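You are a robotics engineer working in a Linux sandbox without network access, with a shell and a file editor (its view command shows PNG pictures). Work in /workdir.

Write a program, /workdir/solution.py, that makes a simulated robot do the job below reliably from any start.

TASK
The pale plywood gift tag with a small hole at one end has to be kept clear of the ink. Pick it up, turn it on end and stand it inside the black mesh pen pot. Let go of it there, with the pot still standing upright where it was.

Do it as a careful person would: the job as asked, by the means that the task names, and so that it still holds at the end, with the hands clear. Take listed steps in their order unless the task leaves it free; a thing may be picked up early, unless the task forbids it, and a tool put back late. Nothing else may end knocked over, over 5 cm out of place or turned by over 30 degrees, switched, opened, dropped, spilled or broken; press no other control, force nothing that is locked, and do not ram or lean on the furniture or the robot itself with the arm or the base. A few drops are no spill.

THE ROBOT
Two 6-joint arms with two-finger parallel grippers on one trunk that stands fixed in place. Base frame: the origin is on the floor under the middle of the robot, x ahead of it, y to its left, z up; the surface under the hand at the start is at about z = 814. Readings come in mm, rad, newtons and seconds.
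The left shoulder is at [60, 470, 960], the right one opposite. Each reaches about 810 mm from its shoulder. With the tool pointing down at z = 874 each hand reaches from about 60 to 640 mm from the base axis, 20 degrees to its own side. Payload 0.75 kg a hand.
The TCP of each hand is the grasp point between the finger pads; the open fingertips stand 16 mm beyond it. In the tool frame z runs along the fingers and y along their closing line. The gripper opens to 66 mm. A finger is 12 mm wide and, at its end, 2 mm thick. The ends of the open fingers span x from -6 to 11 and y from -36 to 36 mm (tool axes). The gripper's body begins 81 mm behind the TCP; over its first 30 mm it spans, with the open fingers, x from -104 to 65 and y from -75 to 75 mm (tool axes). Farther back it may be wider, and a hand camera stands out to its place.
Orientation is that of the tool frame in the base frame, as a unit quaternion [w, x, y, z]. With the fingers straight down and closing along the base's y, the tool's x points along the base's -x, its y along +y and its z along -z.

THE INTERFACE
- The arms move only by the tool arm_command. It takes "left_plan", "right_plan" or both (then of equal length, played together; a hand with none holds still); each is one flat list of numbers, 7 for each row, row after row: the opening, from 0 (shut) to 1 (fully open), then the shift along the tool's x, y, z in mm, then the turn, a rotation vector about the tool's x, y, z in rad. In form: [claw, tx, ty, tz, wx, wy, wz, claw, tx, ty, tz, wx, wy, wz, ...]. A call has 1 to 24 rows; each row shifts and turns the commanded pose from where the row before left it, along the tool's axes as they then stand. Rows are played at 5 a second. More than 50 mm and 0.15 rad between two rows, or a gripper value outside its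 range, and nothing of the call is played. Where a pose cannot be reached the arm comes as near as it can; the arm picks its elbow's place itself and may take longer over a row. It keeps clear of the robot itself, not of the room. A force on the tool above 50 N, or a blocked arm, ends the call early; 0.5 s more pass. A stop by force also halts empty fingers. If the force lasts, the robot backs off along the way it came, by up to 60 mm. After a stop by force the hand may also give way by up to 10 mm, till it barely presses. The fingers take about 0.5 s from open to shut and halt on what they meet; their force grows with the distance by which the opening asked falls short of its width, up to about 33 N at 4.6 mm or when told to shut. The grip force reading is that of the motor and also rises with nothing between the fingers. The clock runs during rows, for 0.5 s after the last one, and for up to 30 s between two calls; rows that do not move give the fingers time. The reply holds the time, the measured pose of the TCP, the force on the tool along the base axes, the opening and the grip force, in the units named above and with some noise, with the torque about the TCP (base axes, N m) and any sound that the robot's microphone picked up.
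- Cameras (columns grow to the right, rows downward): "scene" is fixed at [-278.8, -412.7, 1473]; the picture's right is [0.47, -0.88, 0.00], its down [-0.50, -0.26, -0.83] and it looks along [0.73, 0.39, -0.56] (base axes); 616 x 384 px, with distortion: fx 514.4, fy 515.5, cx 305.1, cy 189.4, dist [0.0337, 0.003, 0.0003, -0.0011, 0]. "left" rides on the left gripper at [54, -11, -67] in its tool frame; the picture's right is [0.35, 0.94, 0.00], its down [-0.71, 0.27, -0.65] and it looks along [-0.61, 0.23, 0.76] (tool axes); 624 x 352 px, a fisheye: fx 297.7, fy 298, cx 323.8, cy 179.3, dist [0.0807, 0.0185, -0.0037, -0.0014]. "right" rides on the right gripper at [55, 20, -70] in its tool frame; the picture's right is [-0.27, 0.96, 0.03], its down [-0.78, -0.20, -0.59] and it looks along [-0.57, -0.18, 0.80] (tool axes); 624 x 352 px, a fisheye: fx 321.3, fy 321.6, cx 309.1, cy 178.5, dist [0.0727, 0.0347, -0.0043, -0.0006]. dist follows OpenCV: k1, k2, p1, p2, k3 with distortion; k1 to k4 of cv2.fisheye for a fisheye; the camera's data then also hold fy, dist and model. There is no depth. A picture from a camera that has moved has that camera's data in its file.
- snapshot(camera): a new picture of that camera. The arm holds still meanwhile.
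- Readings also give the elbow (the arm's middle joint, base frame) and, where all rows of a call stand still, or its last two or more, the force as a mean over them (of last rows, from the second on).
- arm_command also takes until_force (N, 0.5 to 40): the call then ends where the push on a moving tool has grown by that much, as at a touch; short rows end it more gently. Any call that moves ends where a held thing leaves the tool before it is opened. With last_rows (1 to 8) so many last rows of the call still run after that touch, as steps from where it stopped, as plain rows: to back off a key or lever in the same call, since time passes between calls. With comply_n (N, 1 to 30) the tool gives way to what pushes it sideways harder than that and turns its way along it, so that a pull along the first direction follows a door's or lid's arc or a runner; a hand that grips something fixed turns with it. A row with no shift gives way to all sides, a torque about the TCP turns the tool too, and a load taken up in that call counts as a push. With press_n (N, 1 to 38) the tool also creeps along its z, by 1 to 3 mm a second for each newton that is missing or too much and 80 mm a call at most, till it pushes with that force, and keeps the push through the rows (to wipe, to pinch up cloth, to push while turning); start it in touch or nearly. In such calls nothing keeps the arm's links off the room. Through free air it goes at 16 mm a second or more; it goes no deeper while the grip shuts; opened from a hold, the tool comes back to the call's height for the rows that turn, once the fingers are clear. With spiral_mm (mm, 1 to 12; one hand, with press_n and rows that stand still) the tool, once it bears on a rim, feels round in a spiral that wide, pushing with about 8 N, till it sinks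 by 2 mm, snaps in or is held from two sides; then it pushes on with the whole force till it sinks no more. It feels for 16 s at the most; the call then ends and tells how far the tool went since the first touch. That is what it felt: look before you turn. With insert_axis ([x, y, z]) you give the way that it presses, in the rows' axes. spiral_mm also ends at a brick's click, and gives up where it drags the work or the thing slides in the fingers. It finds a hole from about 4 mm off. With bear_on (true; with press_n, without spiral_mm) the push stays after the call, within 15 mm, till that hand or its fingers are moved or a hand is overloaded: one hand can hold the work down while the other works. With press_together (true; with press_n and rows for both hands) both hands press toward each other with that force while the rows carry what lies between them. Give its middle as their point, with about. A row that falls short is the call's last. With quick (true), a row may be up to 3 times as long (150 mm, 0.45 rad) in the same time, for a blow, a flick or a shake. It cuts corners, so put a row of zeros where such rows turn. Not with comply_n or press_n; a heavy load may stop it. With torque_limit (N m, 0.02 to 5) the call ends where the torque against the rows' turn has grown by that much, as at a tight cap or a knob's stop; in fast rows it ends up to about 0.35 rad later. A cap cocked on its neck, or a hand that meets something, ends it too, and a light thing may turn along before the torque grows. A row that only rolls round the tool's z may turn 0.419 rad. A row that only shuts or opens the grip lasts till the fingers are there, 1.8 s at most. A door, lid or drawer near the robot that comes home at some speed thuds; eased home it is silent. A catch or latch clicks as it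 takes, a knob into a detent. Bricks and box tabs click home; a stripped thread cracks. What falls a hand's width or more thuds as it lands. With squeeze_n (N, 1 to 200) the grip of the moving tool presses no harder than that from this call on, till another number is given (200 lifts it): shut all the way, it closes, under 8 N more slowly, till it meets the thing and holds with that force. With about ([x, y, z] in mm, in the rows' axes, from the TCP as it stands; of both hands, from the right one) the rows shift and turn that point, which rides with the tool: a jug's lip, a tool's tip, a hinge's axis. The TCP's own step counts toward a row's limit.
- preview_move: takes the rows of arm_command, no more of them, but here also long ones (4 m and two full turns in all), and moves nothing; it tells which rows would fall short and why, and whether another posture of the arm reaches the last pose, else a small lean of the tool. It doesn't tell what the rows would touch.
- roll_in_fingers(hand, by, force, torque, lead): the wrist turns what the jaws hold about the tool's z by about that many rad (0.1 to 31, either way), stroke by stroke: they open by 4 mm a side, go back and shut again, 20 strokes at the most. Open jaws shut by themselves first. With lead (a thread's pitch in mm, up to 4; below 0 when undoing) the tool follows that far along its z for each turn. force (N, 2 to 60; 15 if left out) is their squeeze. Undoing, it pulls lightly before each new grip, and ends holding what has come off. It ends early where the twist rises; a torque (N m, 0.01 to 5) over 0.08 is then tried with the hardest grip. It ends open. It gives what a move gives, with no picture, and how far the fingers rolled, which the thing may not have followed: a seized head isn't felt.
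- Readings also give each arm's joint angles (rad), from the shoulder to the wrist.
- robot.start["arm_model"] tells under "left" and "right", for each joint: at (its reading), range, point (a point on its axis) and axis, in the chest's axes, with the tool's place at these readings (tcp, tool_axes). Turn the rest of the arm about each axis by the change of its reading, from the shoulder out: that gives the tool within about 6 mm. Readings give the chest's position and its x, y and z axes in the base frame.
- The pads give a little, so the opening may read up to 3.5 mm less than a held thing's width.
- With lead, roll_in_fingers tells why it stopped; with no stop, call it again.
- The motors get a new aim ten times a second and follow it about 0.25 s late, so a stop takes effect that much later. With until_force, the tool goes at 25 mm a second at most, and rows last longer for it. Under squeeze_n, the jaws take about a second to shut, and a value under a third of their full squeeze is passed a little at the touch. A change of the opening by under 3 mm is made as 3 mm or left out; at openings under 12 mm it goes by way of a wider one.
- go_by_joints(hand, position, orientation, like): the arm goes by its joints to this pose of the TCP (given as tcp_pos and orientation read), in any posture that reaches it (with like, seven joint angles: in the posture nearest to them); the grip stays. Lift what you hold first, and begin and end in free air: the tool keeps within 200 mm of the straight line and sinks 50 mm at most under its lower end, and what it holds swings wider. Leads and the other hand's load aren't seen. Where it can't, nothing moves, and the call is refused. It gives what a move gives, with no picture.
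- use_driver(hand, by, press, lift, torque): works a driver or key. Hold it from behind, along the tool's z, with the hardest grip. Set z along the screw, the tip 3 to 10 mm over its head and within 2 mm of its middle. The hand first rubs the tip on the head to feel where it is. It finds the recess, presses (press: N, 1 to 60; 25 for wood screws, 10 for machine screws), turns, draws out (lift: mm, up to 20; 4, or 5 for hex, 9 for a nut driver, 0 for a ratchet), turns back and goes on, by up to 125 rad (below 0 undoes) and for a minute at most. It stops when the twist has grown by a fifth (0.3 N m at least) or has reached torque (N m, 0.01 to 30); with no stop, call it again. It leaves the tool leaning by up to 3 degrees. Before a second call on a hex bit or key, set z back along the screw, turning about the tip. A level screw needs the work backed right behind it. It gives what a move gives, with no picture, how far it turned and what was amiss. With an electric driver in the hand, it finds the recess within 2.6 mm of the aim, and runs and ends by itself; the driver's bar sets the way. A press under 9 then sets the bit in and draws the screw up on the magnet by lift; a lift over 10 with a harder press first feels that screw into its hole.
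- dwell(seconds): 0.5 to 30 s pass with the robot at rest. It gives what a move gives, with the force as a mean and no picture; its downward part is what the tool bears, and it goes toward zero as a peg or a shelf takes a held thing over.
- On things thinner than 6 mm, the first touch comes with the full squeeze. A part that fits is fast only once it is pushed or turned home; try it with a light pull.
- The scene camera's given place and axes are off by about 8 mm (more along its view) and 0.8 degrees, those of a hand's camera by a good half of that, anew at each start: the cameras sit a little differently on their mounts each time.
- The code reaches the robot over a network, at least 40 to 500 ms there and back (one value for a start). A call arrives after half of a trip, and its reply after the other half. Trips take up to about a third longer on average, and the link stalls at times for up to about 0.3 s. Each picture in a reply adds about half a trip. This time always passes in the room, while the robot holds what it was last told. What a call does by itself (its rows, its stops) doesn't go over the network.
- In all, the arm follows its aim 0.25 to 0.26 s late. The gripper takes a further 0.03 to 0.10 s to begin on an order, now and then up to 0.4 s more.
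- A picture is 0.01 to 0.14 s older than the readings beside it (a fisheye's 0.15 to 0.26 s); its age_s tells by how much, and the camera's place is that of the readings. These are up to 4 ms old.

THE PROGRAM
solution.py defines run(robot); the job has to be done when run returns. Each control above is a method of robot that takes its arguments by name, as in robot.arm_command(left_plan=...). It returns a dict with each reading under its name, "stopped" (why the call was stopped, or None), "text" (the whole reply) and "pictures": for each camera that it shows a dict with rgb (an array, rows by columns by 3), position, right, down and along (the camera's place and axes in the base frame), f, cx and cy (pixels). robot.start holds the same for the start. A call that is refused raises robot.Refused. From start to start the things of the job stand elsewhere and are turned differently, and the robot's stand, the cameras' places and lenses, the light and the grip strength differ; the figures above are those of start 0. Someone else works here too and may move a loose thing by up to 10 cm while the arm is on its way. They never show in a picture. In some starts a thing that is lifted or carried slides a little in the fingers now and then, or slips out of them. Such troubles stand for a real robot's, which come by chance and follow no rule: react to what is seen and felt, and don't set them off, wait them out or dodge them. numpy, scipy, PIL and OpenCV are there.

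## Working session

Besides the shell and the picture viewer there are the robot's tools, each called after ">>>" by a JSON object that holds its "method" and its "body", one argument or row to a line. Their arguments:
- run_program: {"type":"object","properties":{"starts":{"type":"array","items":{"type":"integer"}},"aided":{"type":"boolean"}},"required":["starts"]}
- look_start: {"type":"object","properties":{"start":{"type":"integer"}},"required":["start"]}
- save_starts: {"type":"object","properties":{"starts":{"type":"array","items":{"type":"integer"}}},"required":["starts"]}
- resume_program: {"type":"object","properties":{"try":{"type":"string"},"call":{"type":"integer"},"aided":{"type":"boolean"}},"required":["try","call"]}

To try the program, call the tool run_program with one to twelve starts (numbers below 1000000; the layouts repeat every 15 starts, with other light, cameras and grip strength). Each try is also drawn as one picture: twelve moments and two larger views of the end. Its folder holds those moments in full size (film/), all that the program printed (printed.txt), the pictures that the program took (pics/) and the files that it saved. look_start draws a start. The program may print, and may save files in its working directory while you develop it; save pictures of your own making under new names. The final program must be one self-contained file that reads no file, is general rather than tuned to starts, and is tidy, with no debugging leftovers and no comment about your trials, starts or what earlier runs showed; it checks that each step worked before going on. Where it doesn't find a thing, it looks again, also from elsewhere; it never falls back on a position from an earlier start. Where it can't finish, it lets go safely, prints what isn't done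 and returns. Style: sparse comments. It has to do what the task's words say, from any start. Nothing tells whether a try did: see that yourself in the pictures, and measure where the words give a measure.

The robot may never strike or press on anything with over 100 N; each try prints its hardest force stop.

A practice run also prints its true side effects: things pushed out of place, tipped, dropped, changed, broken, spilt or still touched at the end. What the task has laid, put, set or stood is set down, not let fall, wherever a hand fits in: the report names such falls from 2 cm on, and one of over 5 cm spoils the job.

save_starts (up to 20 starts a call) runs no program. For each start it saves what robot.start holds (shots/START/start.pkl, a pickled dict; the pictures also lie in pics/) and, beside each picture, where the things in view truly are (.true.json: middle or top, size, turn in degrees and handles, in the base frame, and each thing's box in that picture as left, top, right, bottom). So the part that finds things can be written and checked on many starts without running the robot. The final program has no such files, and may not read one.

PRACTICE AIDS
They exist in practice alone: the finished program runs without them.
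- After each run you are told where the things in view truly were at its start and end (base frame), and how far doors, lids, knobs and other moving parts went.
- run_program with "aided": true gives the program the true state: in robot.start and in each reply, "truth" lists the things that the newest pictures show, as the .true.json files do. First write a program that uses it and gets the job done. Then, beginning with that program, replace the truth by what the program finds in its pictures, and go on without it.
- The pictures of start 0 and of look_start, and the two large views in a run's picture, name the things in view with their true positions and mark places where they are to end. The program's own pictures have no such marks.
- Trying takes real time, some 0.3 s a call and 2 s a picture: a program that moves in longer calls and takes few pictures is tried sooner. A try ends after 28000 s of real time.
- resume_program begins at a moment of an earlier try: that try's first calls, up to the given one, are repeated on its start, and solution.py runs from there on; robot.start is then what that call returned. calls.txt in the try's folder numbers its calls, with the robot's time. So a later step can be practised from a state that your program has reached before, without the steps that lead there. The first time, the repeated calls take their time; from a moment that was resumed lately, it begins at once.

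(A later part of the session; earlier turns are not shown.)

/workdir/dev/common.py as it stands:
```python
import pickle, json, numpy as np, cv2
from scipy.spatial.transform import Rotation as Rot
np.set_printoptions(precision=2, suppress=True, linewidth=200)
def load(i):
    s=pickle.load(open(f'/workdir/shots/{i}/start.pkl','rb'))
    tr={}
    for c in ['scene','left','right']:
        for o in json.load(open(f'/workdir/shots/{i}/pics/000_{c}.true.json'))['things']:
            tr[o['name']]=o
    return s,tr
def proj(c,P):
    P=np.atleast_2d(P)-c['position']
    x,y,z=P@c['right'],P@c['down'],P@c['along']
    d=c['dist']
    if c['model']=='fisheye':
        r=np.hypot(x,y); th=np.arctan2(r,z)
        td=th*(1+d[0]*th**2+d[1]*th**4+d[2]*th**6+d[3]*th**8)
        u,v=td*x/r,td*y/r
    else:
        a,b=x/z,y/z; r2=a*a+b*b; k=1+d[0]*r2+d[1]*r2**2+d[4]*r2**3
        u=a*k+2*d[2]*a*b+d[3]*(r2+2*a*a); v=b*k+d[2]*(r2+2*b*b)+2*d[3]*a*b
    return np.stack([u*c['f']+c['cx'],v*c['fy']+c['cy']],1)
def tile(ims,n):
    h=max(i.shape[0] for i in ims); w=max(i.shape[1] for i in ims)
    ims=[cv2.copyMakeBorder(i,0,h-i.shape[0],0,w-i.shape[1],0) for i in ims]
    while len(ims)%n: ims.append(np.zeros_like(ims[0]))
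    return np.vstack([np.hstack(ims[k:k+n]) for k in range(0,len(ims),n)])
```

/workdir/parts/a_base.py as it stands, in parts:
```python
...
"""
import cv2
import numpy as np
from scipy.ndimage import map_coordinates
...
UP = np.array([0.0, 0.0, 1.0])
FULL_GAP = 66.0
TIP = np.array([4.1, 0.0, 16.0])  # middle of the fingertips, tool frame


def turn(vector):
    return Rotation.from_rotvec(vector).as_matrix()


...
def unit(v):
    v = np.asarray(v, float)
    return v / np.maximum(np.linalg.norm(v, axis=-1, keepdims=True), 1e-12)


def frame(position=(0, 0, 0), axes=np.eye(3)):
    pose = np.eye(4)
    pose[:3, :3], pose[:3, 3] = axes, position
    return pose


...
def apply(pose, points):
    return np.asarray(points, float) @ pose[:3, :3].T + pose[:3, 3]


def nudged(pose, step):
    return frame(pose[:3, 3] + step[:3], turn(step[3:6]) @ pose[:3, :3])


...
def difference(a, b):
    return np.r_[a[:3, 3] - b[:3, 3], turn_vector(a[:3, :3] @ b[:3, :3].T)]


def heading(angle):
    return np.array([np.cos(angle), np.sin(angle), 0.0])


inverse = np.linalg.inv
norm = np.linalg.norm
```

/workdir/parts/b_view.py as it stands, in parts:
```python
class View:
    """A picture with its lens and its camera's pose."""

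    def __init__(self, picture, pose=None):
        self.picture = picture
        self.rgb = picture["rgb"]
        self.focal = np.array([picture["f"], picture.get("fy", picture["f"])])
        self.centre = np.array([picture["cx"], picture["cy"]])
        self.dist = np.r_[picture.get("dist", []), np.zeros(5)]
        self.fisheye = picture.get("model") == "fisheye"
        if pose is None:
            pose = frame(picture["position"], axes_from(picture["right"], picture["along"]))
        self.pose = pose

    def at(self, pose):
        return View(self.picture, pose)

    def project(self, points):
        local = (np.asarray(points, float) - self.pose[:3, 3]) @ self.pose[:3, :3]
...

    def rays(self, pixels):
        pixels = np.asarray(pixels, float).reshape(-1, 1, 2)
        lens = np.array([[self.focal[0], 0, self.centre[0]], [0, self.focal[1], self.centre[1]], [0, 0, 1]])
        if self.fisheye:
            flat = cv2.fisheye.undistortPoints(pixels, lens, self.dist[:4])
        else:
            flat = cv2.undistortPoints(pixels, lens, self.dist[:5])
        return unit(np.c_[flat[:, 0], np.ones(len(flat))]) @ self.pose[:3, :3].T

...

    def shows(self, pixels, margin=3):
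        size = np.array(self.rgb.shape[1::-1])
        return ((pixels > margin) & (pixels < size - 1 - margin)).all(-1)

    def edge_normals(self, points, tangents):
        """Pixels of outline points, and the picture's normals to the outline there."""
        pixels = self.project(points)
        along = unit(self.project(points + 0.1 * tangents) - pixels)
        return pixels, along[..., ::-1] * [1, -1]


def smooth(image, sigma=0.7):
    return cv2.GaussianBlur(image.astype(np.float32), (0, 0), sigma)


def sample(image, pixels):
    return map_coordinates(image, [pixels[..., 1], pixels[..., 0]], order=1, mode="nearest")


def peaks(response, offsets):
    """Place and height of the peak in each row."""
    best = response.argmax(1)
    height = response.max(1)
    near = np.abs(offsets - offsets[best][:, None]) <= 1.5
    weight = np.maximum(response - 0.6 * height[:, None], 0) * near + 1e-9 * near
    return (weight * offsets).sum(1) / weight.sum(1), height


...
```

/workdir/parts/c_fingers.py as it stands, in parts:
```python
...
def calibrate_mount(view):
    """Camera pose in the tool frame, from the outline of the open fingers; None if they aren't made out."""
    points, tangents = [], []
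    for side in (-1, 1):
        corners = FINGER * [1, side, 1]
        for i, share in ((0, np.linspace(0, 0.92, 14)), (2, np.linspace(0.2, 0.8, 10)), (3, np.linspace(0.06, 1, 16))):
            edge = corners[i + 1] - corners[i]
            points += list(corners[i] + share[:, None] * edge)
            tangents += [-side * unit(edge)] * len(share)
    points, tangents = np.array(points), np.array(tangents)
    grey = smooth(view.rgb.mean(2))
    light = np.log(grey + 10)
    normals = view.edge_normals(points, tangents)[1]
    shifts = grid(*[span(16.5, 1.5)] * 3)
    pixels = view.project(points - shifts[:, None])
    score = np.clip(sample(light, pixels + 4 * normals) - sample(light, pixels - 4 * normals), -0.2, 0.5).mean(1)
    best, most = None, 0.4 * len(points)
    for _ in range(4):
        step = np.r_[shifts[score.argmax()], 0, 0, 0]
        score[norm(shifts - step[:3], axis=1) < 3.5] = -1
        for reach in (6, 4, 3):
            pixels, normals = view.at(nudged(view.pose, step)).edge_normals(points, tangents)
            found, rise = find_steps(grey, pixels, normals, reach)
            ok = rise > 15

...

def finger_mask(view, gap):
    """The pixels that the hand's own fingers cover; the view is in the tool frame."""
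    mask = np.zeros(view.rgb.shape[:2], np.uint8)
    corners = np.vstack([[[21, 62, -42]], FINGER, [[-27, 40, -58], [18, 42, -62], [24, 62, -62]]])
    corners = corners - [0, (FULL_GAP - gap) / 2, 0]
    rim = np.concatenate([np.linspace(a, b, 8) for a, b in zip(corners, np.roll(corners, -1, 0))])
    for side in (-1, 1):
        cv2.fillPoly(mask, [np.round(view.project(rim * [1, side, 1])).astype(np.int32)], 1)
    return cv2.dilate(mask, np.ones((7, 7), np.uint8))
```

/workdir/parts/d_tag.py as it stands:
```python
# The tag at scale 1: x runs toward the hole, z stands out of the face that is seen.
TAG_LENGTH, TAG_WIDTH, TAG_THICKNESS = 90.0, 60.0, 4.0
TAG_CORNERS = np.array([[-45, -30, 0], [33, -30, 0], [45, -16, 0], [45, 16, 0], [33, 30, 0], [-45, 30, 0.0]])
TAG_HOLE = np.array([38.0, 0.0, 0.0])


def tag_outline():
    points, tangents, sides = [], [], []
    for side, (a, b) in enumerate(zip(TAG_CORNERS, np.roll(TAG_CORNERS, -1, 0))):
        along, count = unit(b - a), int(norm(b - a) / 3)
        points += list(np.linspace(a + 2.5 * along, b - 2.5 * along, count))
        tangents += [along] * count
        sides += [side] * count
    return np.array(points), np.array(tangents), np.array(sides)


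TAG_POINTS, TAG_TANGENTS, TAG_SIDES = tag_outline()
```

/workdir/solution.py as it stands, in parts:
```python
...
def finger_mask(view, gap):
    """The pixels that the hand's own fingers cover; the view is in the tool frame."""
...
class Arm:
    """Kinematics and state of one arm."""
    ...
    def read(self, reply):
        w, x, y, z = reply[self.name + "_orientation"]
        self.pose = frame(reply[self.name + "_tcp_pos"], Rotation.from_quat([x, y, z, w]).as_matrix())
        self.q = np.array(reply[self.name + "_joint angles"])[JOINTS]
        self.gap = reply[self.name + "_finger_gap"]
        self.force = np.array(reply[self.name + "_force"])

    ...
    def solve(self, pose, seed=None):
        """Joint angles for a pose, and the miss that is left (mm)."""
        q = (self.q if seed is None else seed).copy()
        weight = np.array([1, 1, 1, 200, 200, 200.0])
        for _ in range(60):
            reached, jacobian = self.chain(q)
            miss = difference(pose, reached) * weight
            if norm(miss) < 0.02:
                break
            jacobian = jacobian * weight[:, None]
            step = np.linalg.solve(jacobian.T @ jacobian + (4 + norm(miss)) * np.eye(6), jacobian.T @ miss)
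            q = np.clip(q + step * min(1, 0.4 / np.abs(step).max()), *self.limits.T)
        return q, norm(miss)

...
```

View /workdir/pics/v1.png

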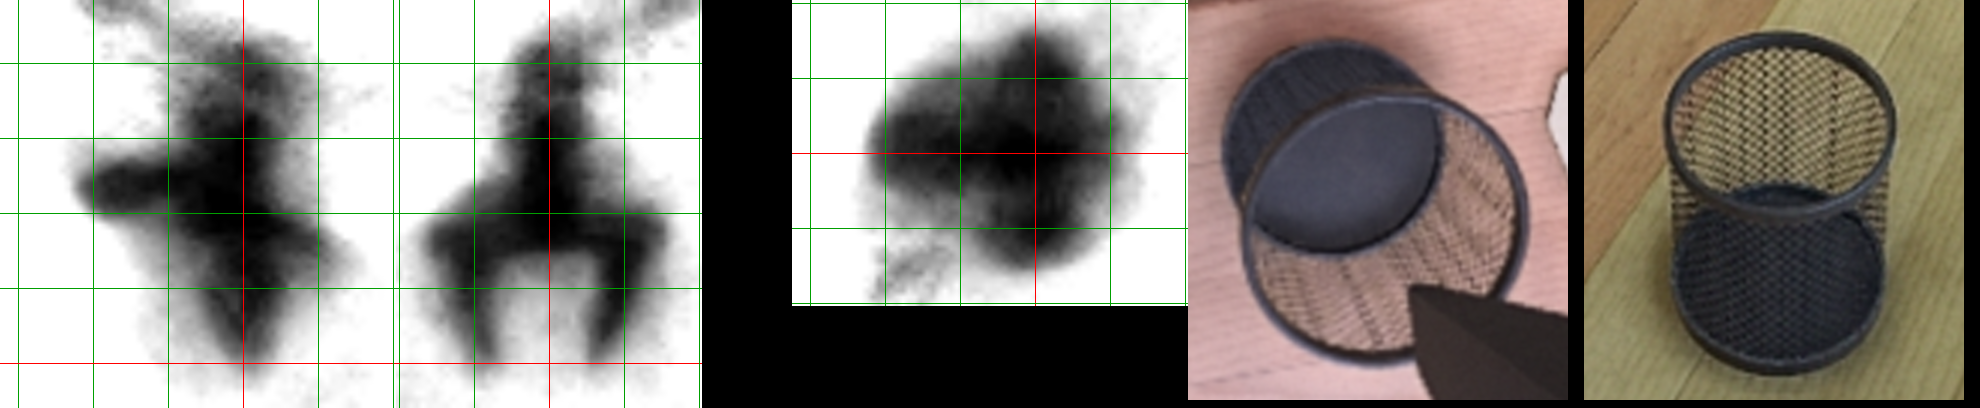

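```bash
cd /workdir/parts && python3 - <<'EOF'
s=open('b_view.py').read()
s=s.replace('''    def __init__(self, picture, pose=None):
        self.picture = picture
        self.rgb = picture["rgb"]
''','''    def __init__(self, picture, pose=None, name="scene"):
        self.name = name
        self.rgb = np.asarray(picture["rgb"])
        self.hidden = np.zeros(self.rgb.shape[:2], np.uint8)
''').replace('''    def at(self, pose):
        return View(self.picture, pose)

''','').replace('''    def shows(self, pixels, margin=3):
        size = np.array(self.rgb.shape[1::-1])
        return ((pixels > margin) & (pixels < size - 1 - margin)).all(-1)
''','''    def shows(self, pixels):
        size = np.array(self.rgb.shape[1::-1])
        return ((pixels > 3) & (pixels < size - 4)).all(-1) & (lookup(self.hidden, pixels) == 0)
''')
a=s.index('    def rays('); b=s.index('    def shows(')
s=s[:a]+s[b:]
s=s[:s.index('def peaks(')]+'''def lookup(image, pixels):
    columns = np.clip(np.rint(pixels[..., 0]), 0, image.shape[1] - 1).astype(np.intp)
    rows = np.clip(np.rint(pixels[..., 1]), 0, image.shape[0] - 1).astype(np.intp)
    return image[rows, columns]


def grid(*spans):
    return np.stack(np.meshgrid(*spans, indexing="ij"), -1).reshape(-1, len(spans))


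def span(half, step):
    return np.linspace(-half, half, 2 * int(round(half / step)) + 1)


def find_steps(image, pixels, normals, reach):
    """Place and size of the strongest rise in brightness along each normal."""
    offsets = span(reach + 1, 0.25)
    line = pixels[:, None] + offsets[:, None] * normals[:, None]
    along = (normals[:, ::-1] * [1, -1])[:, None]
    profile = np.mean([sample(image, line + k * along) for k in (-1.5, 0, 1.5)], 0)
    rise, offsets = profile[:, 8:] - profile[:, :-8], offsets[4:-4]
    near = np.abs(offsets - offsets[rise.argmax(1)][:, None]) <= 1.5
    weight = (np.maximum(rise - 0.6 * rise.max(1)[:, None], 0) + 1e-9) * near
    return pixels + (weight @ offsets / weight.sum(1))[:, None] * normals, rise.max(1)


Fit = namedtuple("Fit", "pose covariance agrees visible")


def fit_outline(view, image, pose, points, tangents, slack, least_rise, pixels=None, tolerance=0.8):
    """Move a pose till its outline lies on edges whose outer side is the brighter one."""
    step = np.zeros(6)
    for reach in (5, 3, 2.5):
        now = nudged(pose, step)
        expected, normals = view.edge_normals(apply(now, points), tangents @ now[:3, :3].T)
        found, rise = find_steps(image, expected if pixels is None else pixels, normals, reach)
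        pixels = None
        visible = view.shows(found)
        used = visible & (rise > least_rise)

        def misfit(x):
            gaps = ((view.project(apply(nudged(pose, x), points)) - found) * normals).sum(1)
            return np.r_[gaps * used / 0.4, x / slack]

        solved = least_squares(misfit, step, x_scale="jac", loss="cauchy" if reach < 5 else "soft_l1", max_nfev=30)
        step = solved.x
    agrees = used & (np.abs(solved.fun[:-6]) * 0.4 < tolerance)
    covariance = inverse(solved.jac.T @ solved.jac + np.diag(0.1 / np.square(slack)))
    return Fit(nudged(pose, step), covariance, agrees, visible)


def slide_outline(view, image, pose, points, tangents, reach, turns=(0,)):
    """Shift, zoom and turn an outline in the picture to where it meets the most edges."""
    pixels, normals = view.edge_normals(apply(pose, points), tangents @ pose[:3, :3].T)
    seen = view.shows(pixels)
    middle = pixels[seen].mean(0) if seen.any() else pixels.mean(0)
    shifts = grid(*[span(reach, 2)] * 2)[:, None]
    best, best_score = pixels, -np.inf
    for zoom, angle in grid(1 + span(min(reach, 32) / 400, 0.04), turns):
        spin = turn(angle * UP)[:2, :2]
        placed = middle + zoom * (pixels - middle) @ spin.T
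        tried, out = placed[::2] + shifts, 2 * normals[::2] @ spin.T
        rise = np.clip(lookup(image, tried + out) - lookup(image, tried - out), -10, 20)
        score = np.where(view.shows(tried), rise, 3).mean(1)
        if score.max() > best_score:
            best, best_score = placed + shifts[score.argmax()], score.max()
    return best


'''
open('b_view.py','w').write(s)
s=open('a_base.py').read()
s=s.replace('import cv2\n','from collections import namedtuple\n\nimport cv2\n').replace("tool frame\n","tool frame\nDESK = np.array([[170.0, -480.0], [800.0, 520.0]])  # corners of the area that is searched\n",1)
open('a_base.py','w').write(s)
s=open('c_fingers.py').read()
a=s.index('    best, most = None'); b=s.index('def finger_mask')
s=s[:a]+'''    fits = []
    for _ in range(4):
        shift = shifts[score.argmax()]
        score[norm(shifts - shift, axis=1) < 3.5] = -1
        fits.append(fit_outline(view, grey, frame(-shift), points, tangents, [10] * 3 + [0.001] * 3, 15))
    best = max(fits, key=lambda fit: fit.agrees.sum())
    return inverse(best.pose) @ view.pose, best.agrees.mean()


'''+s[b:]
s=s.replace("from the outline of the open fingers; None if they aren't made out.","from the outline of the open fingers, and the share of it that agrees.")
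open('c_fingers.py','w').write(s)
EOF
cat >> d_tag.py <<'EOF'
def tag_images(view):
    """Pictures in which the tag is darker than its surroundings: by brightness and by paleness."""
    rgb = smooth(view.rgb)
    return -rgb[..., 2], smooth(-200 * (rgb[..., 2] + 10) / (rgb[..., :2].max(2) + 30), 0.5)


def tag_quality(view, fit, scale):
    """The share of the visible outline that agrees; 0 where it can't be the tag."""
    counts = np.bincount(TAG_SIDES, fit.agrees, 6)
    if min(counts[0], counts[4]) < 5 or max(counts[5], counts[1:4].sum()) < 7:
        return 0.0
    grey = smooth(view.rgb.mean(2), 0.5)

    def shades(points):
        pixels = view.project(apply(fit.pose, points * scale))
        return sample(grey, pixels)[view.shows(pixels)]

    face = shades(grid(np.linspace(-38, 28, 12), span(24, 6), [0]))
    if len(face) < 20 or np.median(face) < 45 or np.median(np.abs(np.diff(face))) > 0.05 * np.median(face):
        return 0.0
    hole = shades(TAG_HOLE + grid(span(1.5, 1.5), span(1.5, 1.5), [0]))
    if len(hole) == 9 and hole.min() > 0.95 * np.median(face):
        return 0.0
    return fit.agrees.sum() / max(fit.visible.sum(), 50)


def track_tag(view, pose, scale, reach, tilt=0.05, least=0.7):
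    """Fit the tag near where it is expected; None if it isn't there."""
    best, best_quality = None, least
    for image in tag_images(view):
        points = TAG_POINTS * scale
        pixels = slide_outline(view, image, pose, points, TAG_TANGENTS, reach, span(0.1, 0.05))
        fit = fit_outline(view, image, pose, points, TAG_TANGENTS, [60, 60, 60, tilt, tilt, 0.3], 4, pixels)
        quality = tag_quality(view, fit, scale)
        if quality > best_quality:
            best, best_quality = fit, quality
        if quality > 0.9:
            break
    return best


def search_tag(view, height, scale, zooms):
    """Look for the tag lying flat anywhere on the desk."""
    cell, middle = 2.5, DESK.mean(0)
    xs, ys = (np.arange(low, high, cell) for low, high in DESK.T)
    pixels = view.project(grid(xs, ys, [height]))
    shown = view.shows(pixels).reshape(len(xs), -1).T
    flat = sample(-sum(tag_images(view)), pixels).reshape(len(xs), -1).T
    flat = np.where(shown, flat, np.nan).astype(np.float32)
    size = int(np.hypot(len(xs), len(ys)))
    candidates = []
    for yaw in np.radians(np.arange(0, 180, 6)):
        spin = turn(yaw * UP)[:2, :2]
        warp = np.c_[spin, (middle - DESK[0]) / cell - spin @ [size / 2, size / 2]]
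        level = cv2.warpAffine(flat, warp, (size, size), flags=cv2.INTER_LINEAR | cv2.WARP_INVERSE_MAP, borderValue=np.nan)
        across, along = (np.nan_to_num(np.clip(np.roll(level, -1, k) - np.roll(level, 1, k), -25, 25)) for k in (0, 1))
        clutter = cv2.blur(np.abs(across) + np.abs(along), (20, 12))
        across, along = cv2.blur(across, (26, 1)), cv2.blur(along, (1, 14))
        for zoom in zooms:
            a, b = (int(round(side * scale * zoom / 2 / cell)) for side in (TAG_LENGTH, TAG_WIDTH))
            sides = np.minimum(np.roll(across, b, 0), -np.roll(across, -b, 0))
            score = 2 * sides + np.roll(along, a, 1) - np.roll(along, -a, 1) - 2 * clutter
            _, best, _, place = cv2.minMaxLoc(score)
            candidates.append((best, middle + spin @ (np.array(place) - size / 2) * cell, yaw, zoom))
    eye, tried, found = view.pose[:3, 3], [], []
    for _, place, yaw, zoom in sorted(candidates, key=lambda c: -c[0]):
        if sum(norm(place - other) < 25 for other in tried) >= 2:
            continue
        tried.append(place)
        for way in (yaw, yaw + np.pi):
            fit = track_tag(view, frame(eye + (np.r_[place, height] - eye) / zoom, turn(way * UP)), scale, 4, tilt=0.02)
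            if fit and fit.agrees.mean() > 0.65 and fit.agrees[np.isin(TAG_SIDES, (1, 3))].mean() > 0.4:
                found.append(fit)
        if found or len(tried) >= 8:
            break
    return max(found, key=lambda fit: fit.agrees.sum(), default=None)


EOF
cat > e_pot.py <<'EOF'
# The pot at scale 1; its frame sits in the middle of the rim's top.
POT_RADIUS, POT_HEIGHT, POT_WIRE, POT_FLOOR = 40.0, 98.0, 2.2, 4.0
RING = np.array([heading(a) for a in np.linspace(0, 2 * np.pi, 48, endpoint=False)])


def pot_outline(eye):
    """The rim's outer and inner edge and the foot's outer edge, seen from this point of the pot's frame."""
    along = np.cross(UP, RING)
    points, tangents = [], []
    for depth, side in ((POT_WIRE, 1), (POT_WIRE, -1), (POT_HEIGHT - POT_WIRE, 1)):
        wire = RING * (POT_RADIUS - POT_WIRE) - depth * UP
        points.append(wire + side * POT_WIRE * unit(np.cross(along, eye - wire)))
        tangents.append(-side * along)
    return np.concatenate(points), np.concatenate(tangents)


def track_pot(view, rim, scale, reach):
    """Fit the upright pot near where it is expected; None if it isn't there."""
    image = smooth(view.rgb[..., :2].mean(2))
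    pose = frame(rim)
    points, tangents = pot_outline((view.pose[:3, 3] - rim) / scale)
    pixels = slide_outline(view, image / 2, pose, points * scale, tangents, reach)
    fit = fit_outline(view, image, pose, points * scale, tangents, [60, 60, 60, 0.02, 0.02, 0.001], 6, pixels, 1.0)
    outer, inner, foot = fit.agrees.reshape(3, -1).mean(1)
    pixels = view.project(apply(fit.pose, (RING * 0.6 * POT_RADIUS - (POT_HEIGHT - POT_FLOOR) * UP) * scale))
    around = view.project(apply(fit.pose, (RING * 1.4 * POT_RADIUS - POT_HEIGHT * UP) * scale))
    dark = np.percentile(sample(image, pixels), 30) < 0.7 * np.percentile(sample(image, around), 75)
    return fit if dark and min(outer, foot) > 0.3 and inner > 0.15 and outer + inner + foot > 1.3 else None


def search_pot(view, desk, scale, zooms):
    """Look for the pot standing anywhere on the desk."""
    light = np.log(smooth(view.rgb[..., :2].mean(2), 1.0) + 10)
    eye, ring = view.pose[:3, 3], RING[::3]
    places = grid(*(np.arange(low, high, 4.0) for low, high in DESK.T), [desk])
    pixels = view.project(places)
    places = places[view.shows(pixels) & (lookup(light, pixels) < lookup(cv2.dilate(light, np.ones((99, 99))), pixels) - 0.3)]
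    if not len(places):
        return None

    def shades(size, radius, height):
        return lookup(light, view.project(places[:, None] + (ring * radius + height * UP) * size))

    scores = []
    for size in scale * np.asarray(zooms):
        wire = shades(size, POT_RADIUS - POT_WIRE, POT_HEIGHT - POT_WIRE)
        beside = np.minimum(*(shades(size, POT_RADIUS + k, POT_HEIGHT - POT_WIRE) for k in (-10, 6)))
        foot = shades(size, POT_RADIUS + 8, POT_WIRE) - np.maximum(*(shades(size, r, POT_WIRE) for r in (15, 33)))
        scores.append(2 * np.clip(beside - wire, -0.1, 0.25).mean(1) + np.clip(foot, -0.3, 0.5).mean(1))
    scores, found = np.array(scores), []
    for _ in range(5):
        k, i = np.unravel_index(scores.argmax(), scores.shape)
        scores[:, norm(places - places[i], axis=1) < 10] = -np.inf
        found.append(track_pot(view, eye + (places[i] - eye) / zooms[k] + POT_HEIGHT * scale * UP, scale, 12))
    return max(filter(None, found), key=lambda fit: fit.agrees.sum(), default=None)


EOF
sed -i 's/tangents += \[along\] \* count/tangents += [-along] * count/' d_tag.py
cat [a-f]_*.py > ../solution.py; cd ../dev; cat > t_find.py <<'EOF'
from common import *
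import sys,time; sys.path.insert(0,'/workdir')
from solution import *
from multiprocessing import Pool
def one(i):
    s,tr=load(i); v=View(s['pictures']['scene']); t=tr['plywood gift tag']; p=tr['pen pot']
    Z=np.geomspace(.78,1.25,9); t0=time.time()
    f=search_tag(v,770,1.0,Z); t1=time.time(); g=search_pot(v,766,1.0,Z); t2=time.time()
    e=v.pose[:3,3]; sc=(t['size'][0]+t['size'][1]+p['size'][0]+p['size'][2])/328
    a=b=None; M=[]
    if f: a=np.r_[e+(f.pose[:3,3]-e)*sc-t['centre']-[0,0,2],(np.degrees(np.arctan2(f.pose[1,0],f.pose[0,0]))-t['yaw']+180)%360-180,f.agrees.mean(),t1-t0]
    if g: b=np.r_[e+(g.pose[:3,3]-e)*sc-[*p['centre'][:2],p['foot_top_z'][1]],g.agrees.reshape(3,-1).mean(1),t2-t1]
    for h in ('left','right'):
        A=Arm(h,s); v=View(s['pictures'][h]); v.pose=inverse(A.pose)@v.pose; m,q=calibrate_mount(v); M.append(np.r_[difference(m,v.pose)*[1,1,1,57,57,57],q])
    return a,b,M
R=Pool(2).map(one,range(100))
for k in (0,1):
    print('missed',[i for i,r in enumerate(R) if r[k] is None]); X=np.array([r[k] for r in R if r[k] is not None])
    print(np.median(X,0),X.std(0),X.min(0),X.max(0),sep='\n'); print([(i,r[k]) for i,r in enumerate(R) if r[k] is not None and norm(r[k][:4])>40])
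M=np.array([m for r in R for m in r[2]]); print(M.std(0),abs(M).max(0),np.sort(M[:,6])[:10])
EOF
time OMP_NUM_THREADS=1 python3 t_find.py
```

```text
missed []
[-1.75 -1.66  1.3  -0.04  1.    0.31]
[23.58 37.24 11.16  8.21  0.03  0.02]
[ -18.16 -362.91  -21.87  -82.37    0.84    0.26]
[220.29  18.57  74.78   1.18   1.     0.41]
[(73, array([ 220.29, -362.91,   74.78,  -82.37,    0.93,    0.33]))]
missed [24, 45]
[ 3.15  5.4  16.3   0.83  0.75  0.88  1.1 ]
[13.32 13.18 10.71  0.14  0.16  0.14  0.38]
[-25.69 -36.45 -11.67   0.4    0.35   0.42   0.4 ]
[29.05 32.24 46.64  1.    1.    1.    1.95]
[(20, array([-1.17, 28.9 , 32.7 ,  0.67,  0.88,  0.88,  0.93])), (25, array([23.1 , 26.93, 29.46,  0.73,  0.77,  1.  ,  1.18])), (66, array([ 19.3 , -25.84,  46.64,   0.48,   0.77,   0.94,   1.03])), (69, array([19.12, 17.27, 38.89,  0.69,  0.62,  0.94,  0.85])), (84, array([-5.27, 32.24, 24.15,  0.85,  0.65,  0.81,  0.93])), (87, array([20.58, 13.69, 41.08,  0.62,  0.54,  0.96,  0.52])), (92, array([ 12.02, -36.45,  12.97,   0.75,   0.52,   0.48,   0.65])), (95, array([27.75, 27.83, 19.69,  0.73,  0.79,  0.92,  1.  ]))]
[3.66 2.9  4.48 0.3  0.25 0.48 0.09] [13.53 11.21 13.79  1.45  0.99  2.99  1.  ] [0.57 0.64 0.64 0.69 0.69 0.7  0.7  0.72 0.72 0.74]
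real	1m39.877s
user	3m3.857s
sys	0m5.860s
```

```bash
cd /workdir/dev; cat > potshape.py <<'EOF'
from common import *
import sys,time; sys.path.insert(0,'/workdir')
from solution import *
def outl(eye,m):
    along=np.cross(UP,RING); P=[];T=[]
    for R,w,d,side in ((m[0],m[1],m[1],1),(m[0],m[1],m[1],-1),(m[2],m[3],m[4]-m[3],1)):
        wire=RING*(R-w)-d*UP; P.append(wire+side*w*unit(np.cross(along,eye-wire))); T.append(-side*along)
    return np.concatenate(P),np.concatenate(T)
V=[]
for i in range(100):
    s,tr=load(i); t=tr['plywood gift tag']; p=tr['pen pot']; sc=(t['size'][0]+t['size'][1]+p['size'][0]+p['size'][2])/328
    for c in ('scene','right'):
        v=View(s['pictures'][c]); rim=np.array([*p['centre'][:2],p['foot_top_z'][1]])
        if c!='scene':
            A=Arm(c,s); v.pose=inverse(A.pose)@v.pose; v.pose=calibrate_mount(v)[0]; v.hidden=finger_mask(v,66); v.pose=A.pose@v.pose
        f=track_pot(v,rim,sc,26)
        if f and f.agrees.mean()>.55: V.append([v,f.pose,sc,rim,c])
m=np.array([40,2.2,40,2.2,98])
for it in range(4):
    H=np.eye(5)*1e-2; g=np.zeros(5); E=[]
    for o in V:
        v,pose,sc,rim,c=o; im=smooth(v.rgb[...,:2].mean(2)); eye=(v.pose[:3,3]-rim)/sc; P,T=outl(eye,m)
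        f=fit_outline(v,im,frame(pose[:3,3]),P*sc,T,[60,60,60,.02,.02,.001],6); pose=o[1]=f.pose; E.append(np.r_[f.agrees.reshape(3,-1).mean(1),pose[2,3]-rim[2],c=='scene'])
        u,n=v.edge_normals(apply(pose,P*sc),T); q,r=find_steps(im,u,n,2.5); ok=(r>6)&v.shows(q)
        fn=lambda z:np.r_[((v.project(apply(nudged(pose,z),outl(eye,z[6:])[0]*sc))-q)*n).sum(1)*ok/.6,difference(nudged(pose,z),frame(rim))/[8,8,8,.02,.02,.001]]
        z=np.r_[np.zeros(6),m]; r=fn(z); J=np.stack([(fn(z+1e-5*e)-r)/1e-5 for e in np.eye(11)],1); w=1/(1+r*r); w[-6:]=1
        A=J.T@(J*w[:,None]); b=-J.T@(w*r); K=A[6:,:6]@inverse(A[:6,:6]); H+=A[6:,6:]-K@A[:6,6:]; g+=b[6:]-K@b[:6]
    m=m+np.linalg.solve(H,g); E=np.array(E); print(m,E[E[:,-1]==1].mean(0),E[E[:,-1]==0].mean(0))
out=[]
for v,pose,sc,rim,c in [o for o in V if o[4]=='right'][:3]+V[:3]:
    K=3; im=cv2.resize(v.rgb[:,:,::-1],None,fx=K,fy=K,interpolation=cv2.INTER_CUBIC); U=(v.project(apply(pose,outl((v.pose[:3,3]-rim)/sc,m)[0]*sc))+.5)*K
    for u in U: cv2.circle(im,(int(u[0]),int(u[1])),1,(0,255,0),-1)
    out.append(cv2.getRectSubPix(im,(308,340),tuple(U.mean(0))))
cv2.imwrite('/workdir/pics/v1.png',np.vstack([tile(out,6),tile([load(i)[0]['pictures']['scene']['rgb'][:,:,::-1] for i in (73,24,45)],3)]))
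EOF
time OMP_NUM_THREADS=1 python3 potshape.py
```

```text
[ 41.42   2.3   40.79   9.64 103.33] [ 0.79  0.63  0.75 16.49  1.  ] [0.58 0.76 0.76 8.89 0.  ]
[ 41.45   2.33  40.75  10.35 102.99] [ 0.79  0.77  0.89 -0.39  1.  ] [0.57 0.78 0.81 0.35 0.  ]
[ 41.45   2.34  40.74  10.58 102.86] [0.79 0.83 0.89 0.14 1.  ] [0.57 0.78 0.81 0.48 0.  ]
[ 41.45   2.35  40.75  10.65 102.78] [0.79 0.84 0.9  0.33 1.  ] [0.57 0.78 0.8  0.49 0.  ]
real	0m46.230s
user	0m44.778s
sys	0m1.420s
```

View /workdir/pics/v1.png

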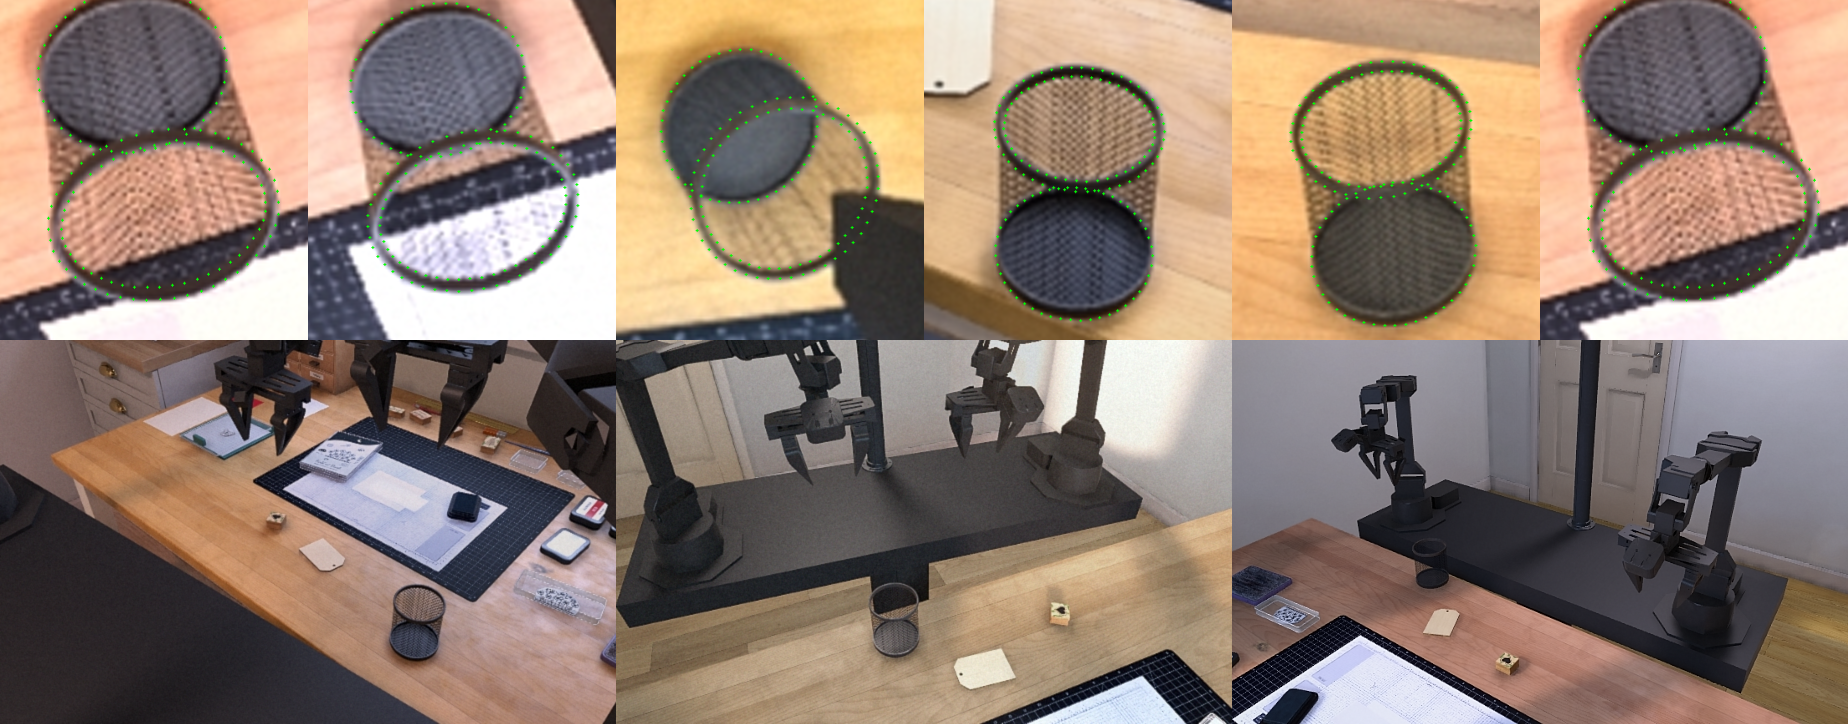

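```bash
cd /workdir/dev; python3 - <<'EOF'
s=open('potshape.py').read()
a=s.index('    for R,w,d,side'); b=s.index('    return np.conc')
s=s[:a]+'''    for Ro,Ri,top,bot,side in ((m[0],m[1],0,m[2],1),(m[0],m[1],0,m[2],-1),(m[3],0,m[5]-m[4],m[5],1)):
        out=side*np.cross(along,eye-(RING*39-(3 if top==0 else 93)*UP))
        P.append(RING*(Ro if side>0 else Ri)-np.where(out[:,2:]>0,top,bot)*UP); T.append(-side*along)
'''+s[b:]
s=s.replace('[40,2.2,40,2.2,98]','[40,37.5,5,39.5,9,98]').replace('np.eye(5)','np.eye(6)').replace('np.zeros(5)','np.zeros(6)').replace('np.eye(11)','np.eye(12)')
s=s[:s.index('out=[]')]
open('potshape.py','w').write(s)
EOF
OMP_NUM_THREADS=1 python3 potshape.py
cat > hole.py <<'EOF'
from common import *
import sys; sys.path.insert(0,'/workdir')
from solution import *
o=[]
for i in range(100):
    s,tr=load(i); v=View(s['pictures']['scene']); f=search_tag(v,770,1.0,np.geomspace(.78,1.25,9)); g=smooth(v.rgb.mean(2),.5)
    sh=lambda P:sample(g,v.project(apply(f.pose,P)))
    h=sh(TAG_HOLE+grid(span(1,1),span(1,1),[0])).min(); b=sh(TAG_HOLE+np.array([[0,7,0],[0,-7,0],[-7,0,0]])).min()
    o.append((round(float(h/b),2),i,round(float(f.agrees.mean()),2)))
print(sorted(o)[-12:])
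EOF
OMP_NUM_THREADS=1 python3 hole.py
```

```text
[40.61 37.73  5.06 39.98  9.21 97.03] [0.79 0.81 0.88 4.88 1.  ] [0.68 0.74 0.81 3.52 0.  ]
[40.67 37.66  5.06 40.06  9.19 96.53] [0.8  0.85 0.91 0.18 1.  ] [0.67 0.75 0.83 0.05 0.  ]
[40.68 37.62  5.05 40.1   9.18 96.34] [0.81 0.86 0.92 0.3  1.  ] [ 0.67  0.73  0.83 -0.2   0.  ]
[40.68 37.61  5.05 40.11  9.17 96.28] [0.81 0.86 0.92 0.38 1.  ] [ 0.67  0.72  0.83 -0.25  0.  ]
[(0.55, 19, 1.0), (0.55, 46, 1.0), (0.55, 52, 0.99), (0.56, 32, 1.0), (0.56, 50, 1.0), (0.61, 91, 1.0), (0.64, 83, 1.0), (0.65, 63, 1.0), (0.69, 71, 0.95), (0.7, 40, 1.0), (0.74, 66, 1.0), (0.78, 73, 0.93)]
```

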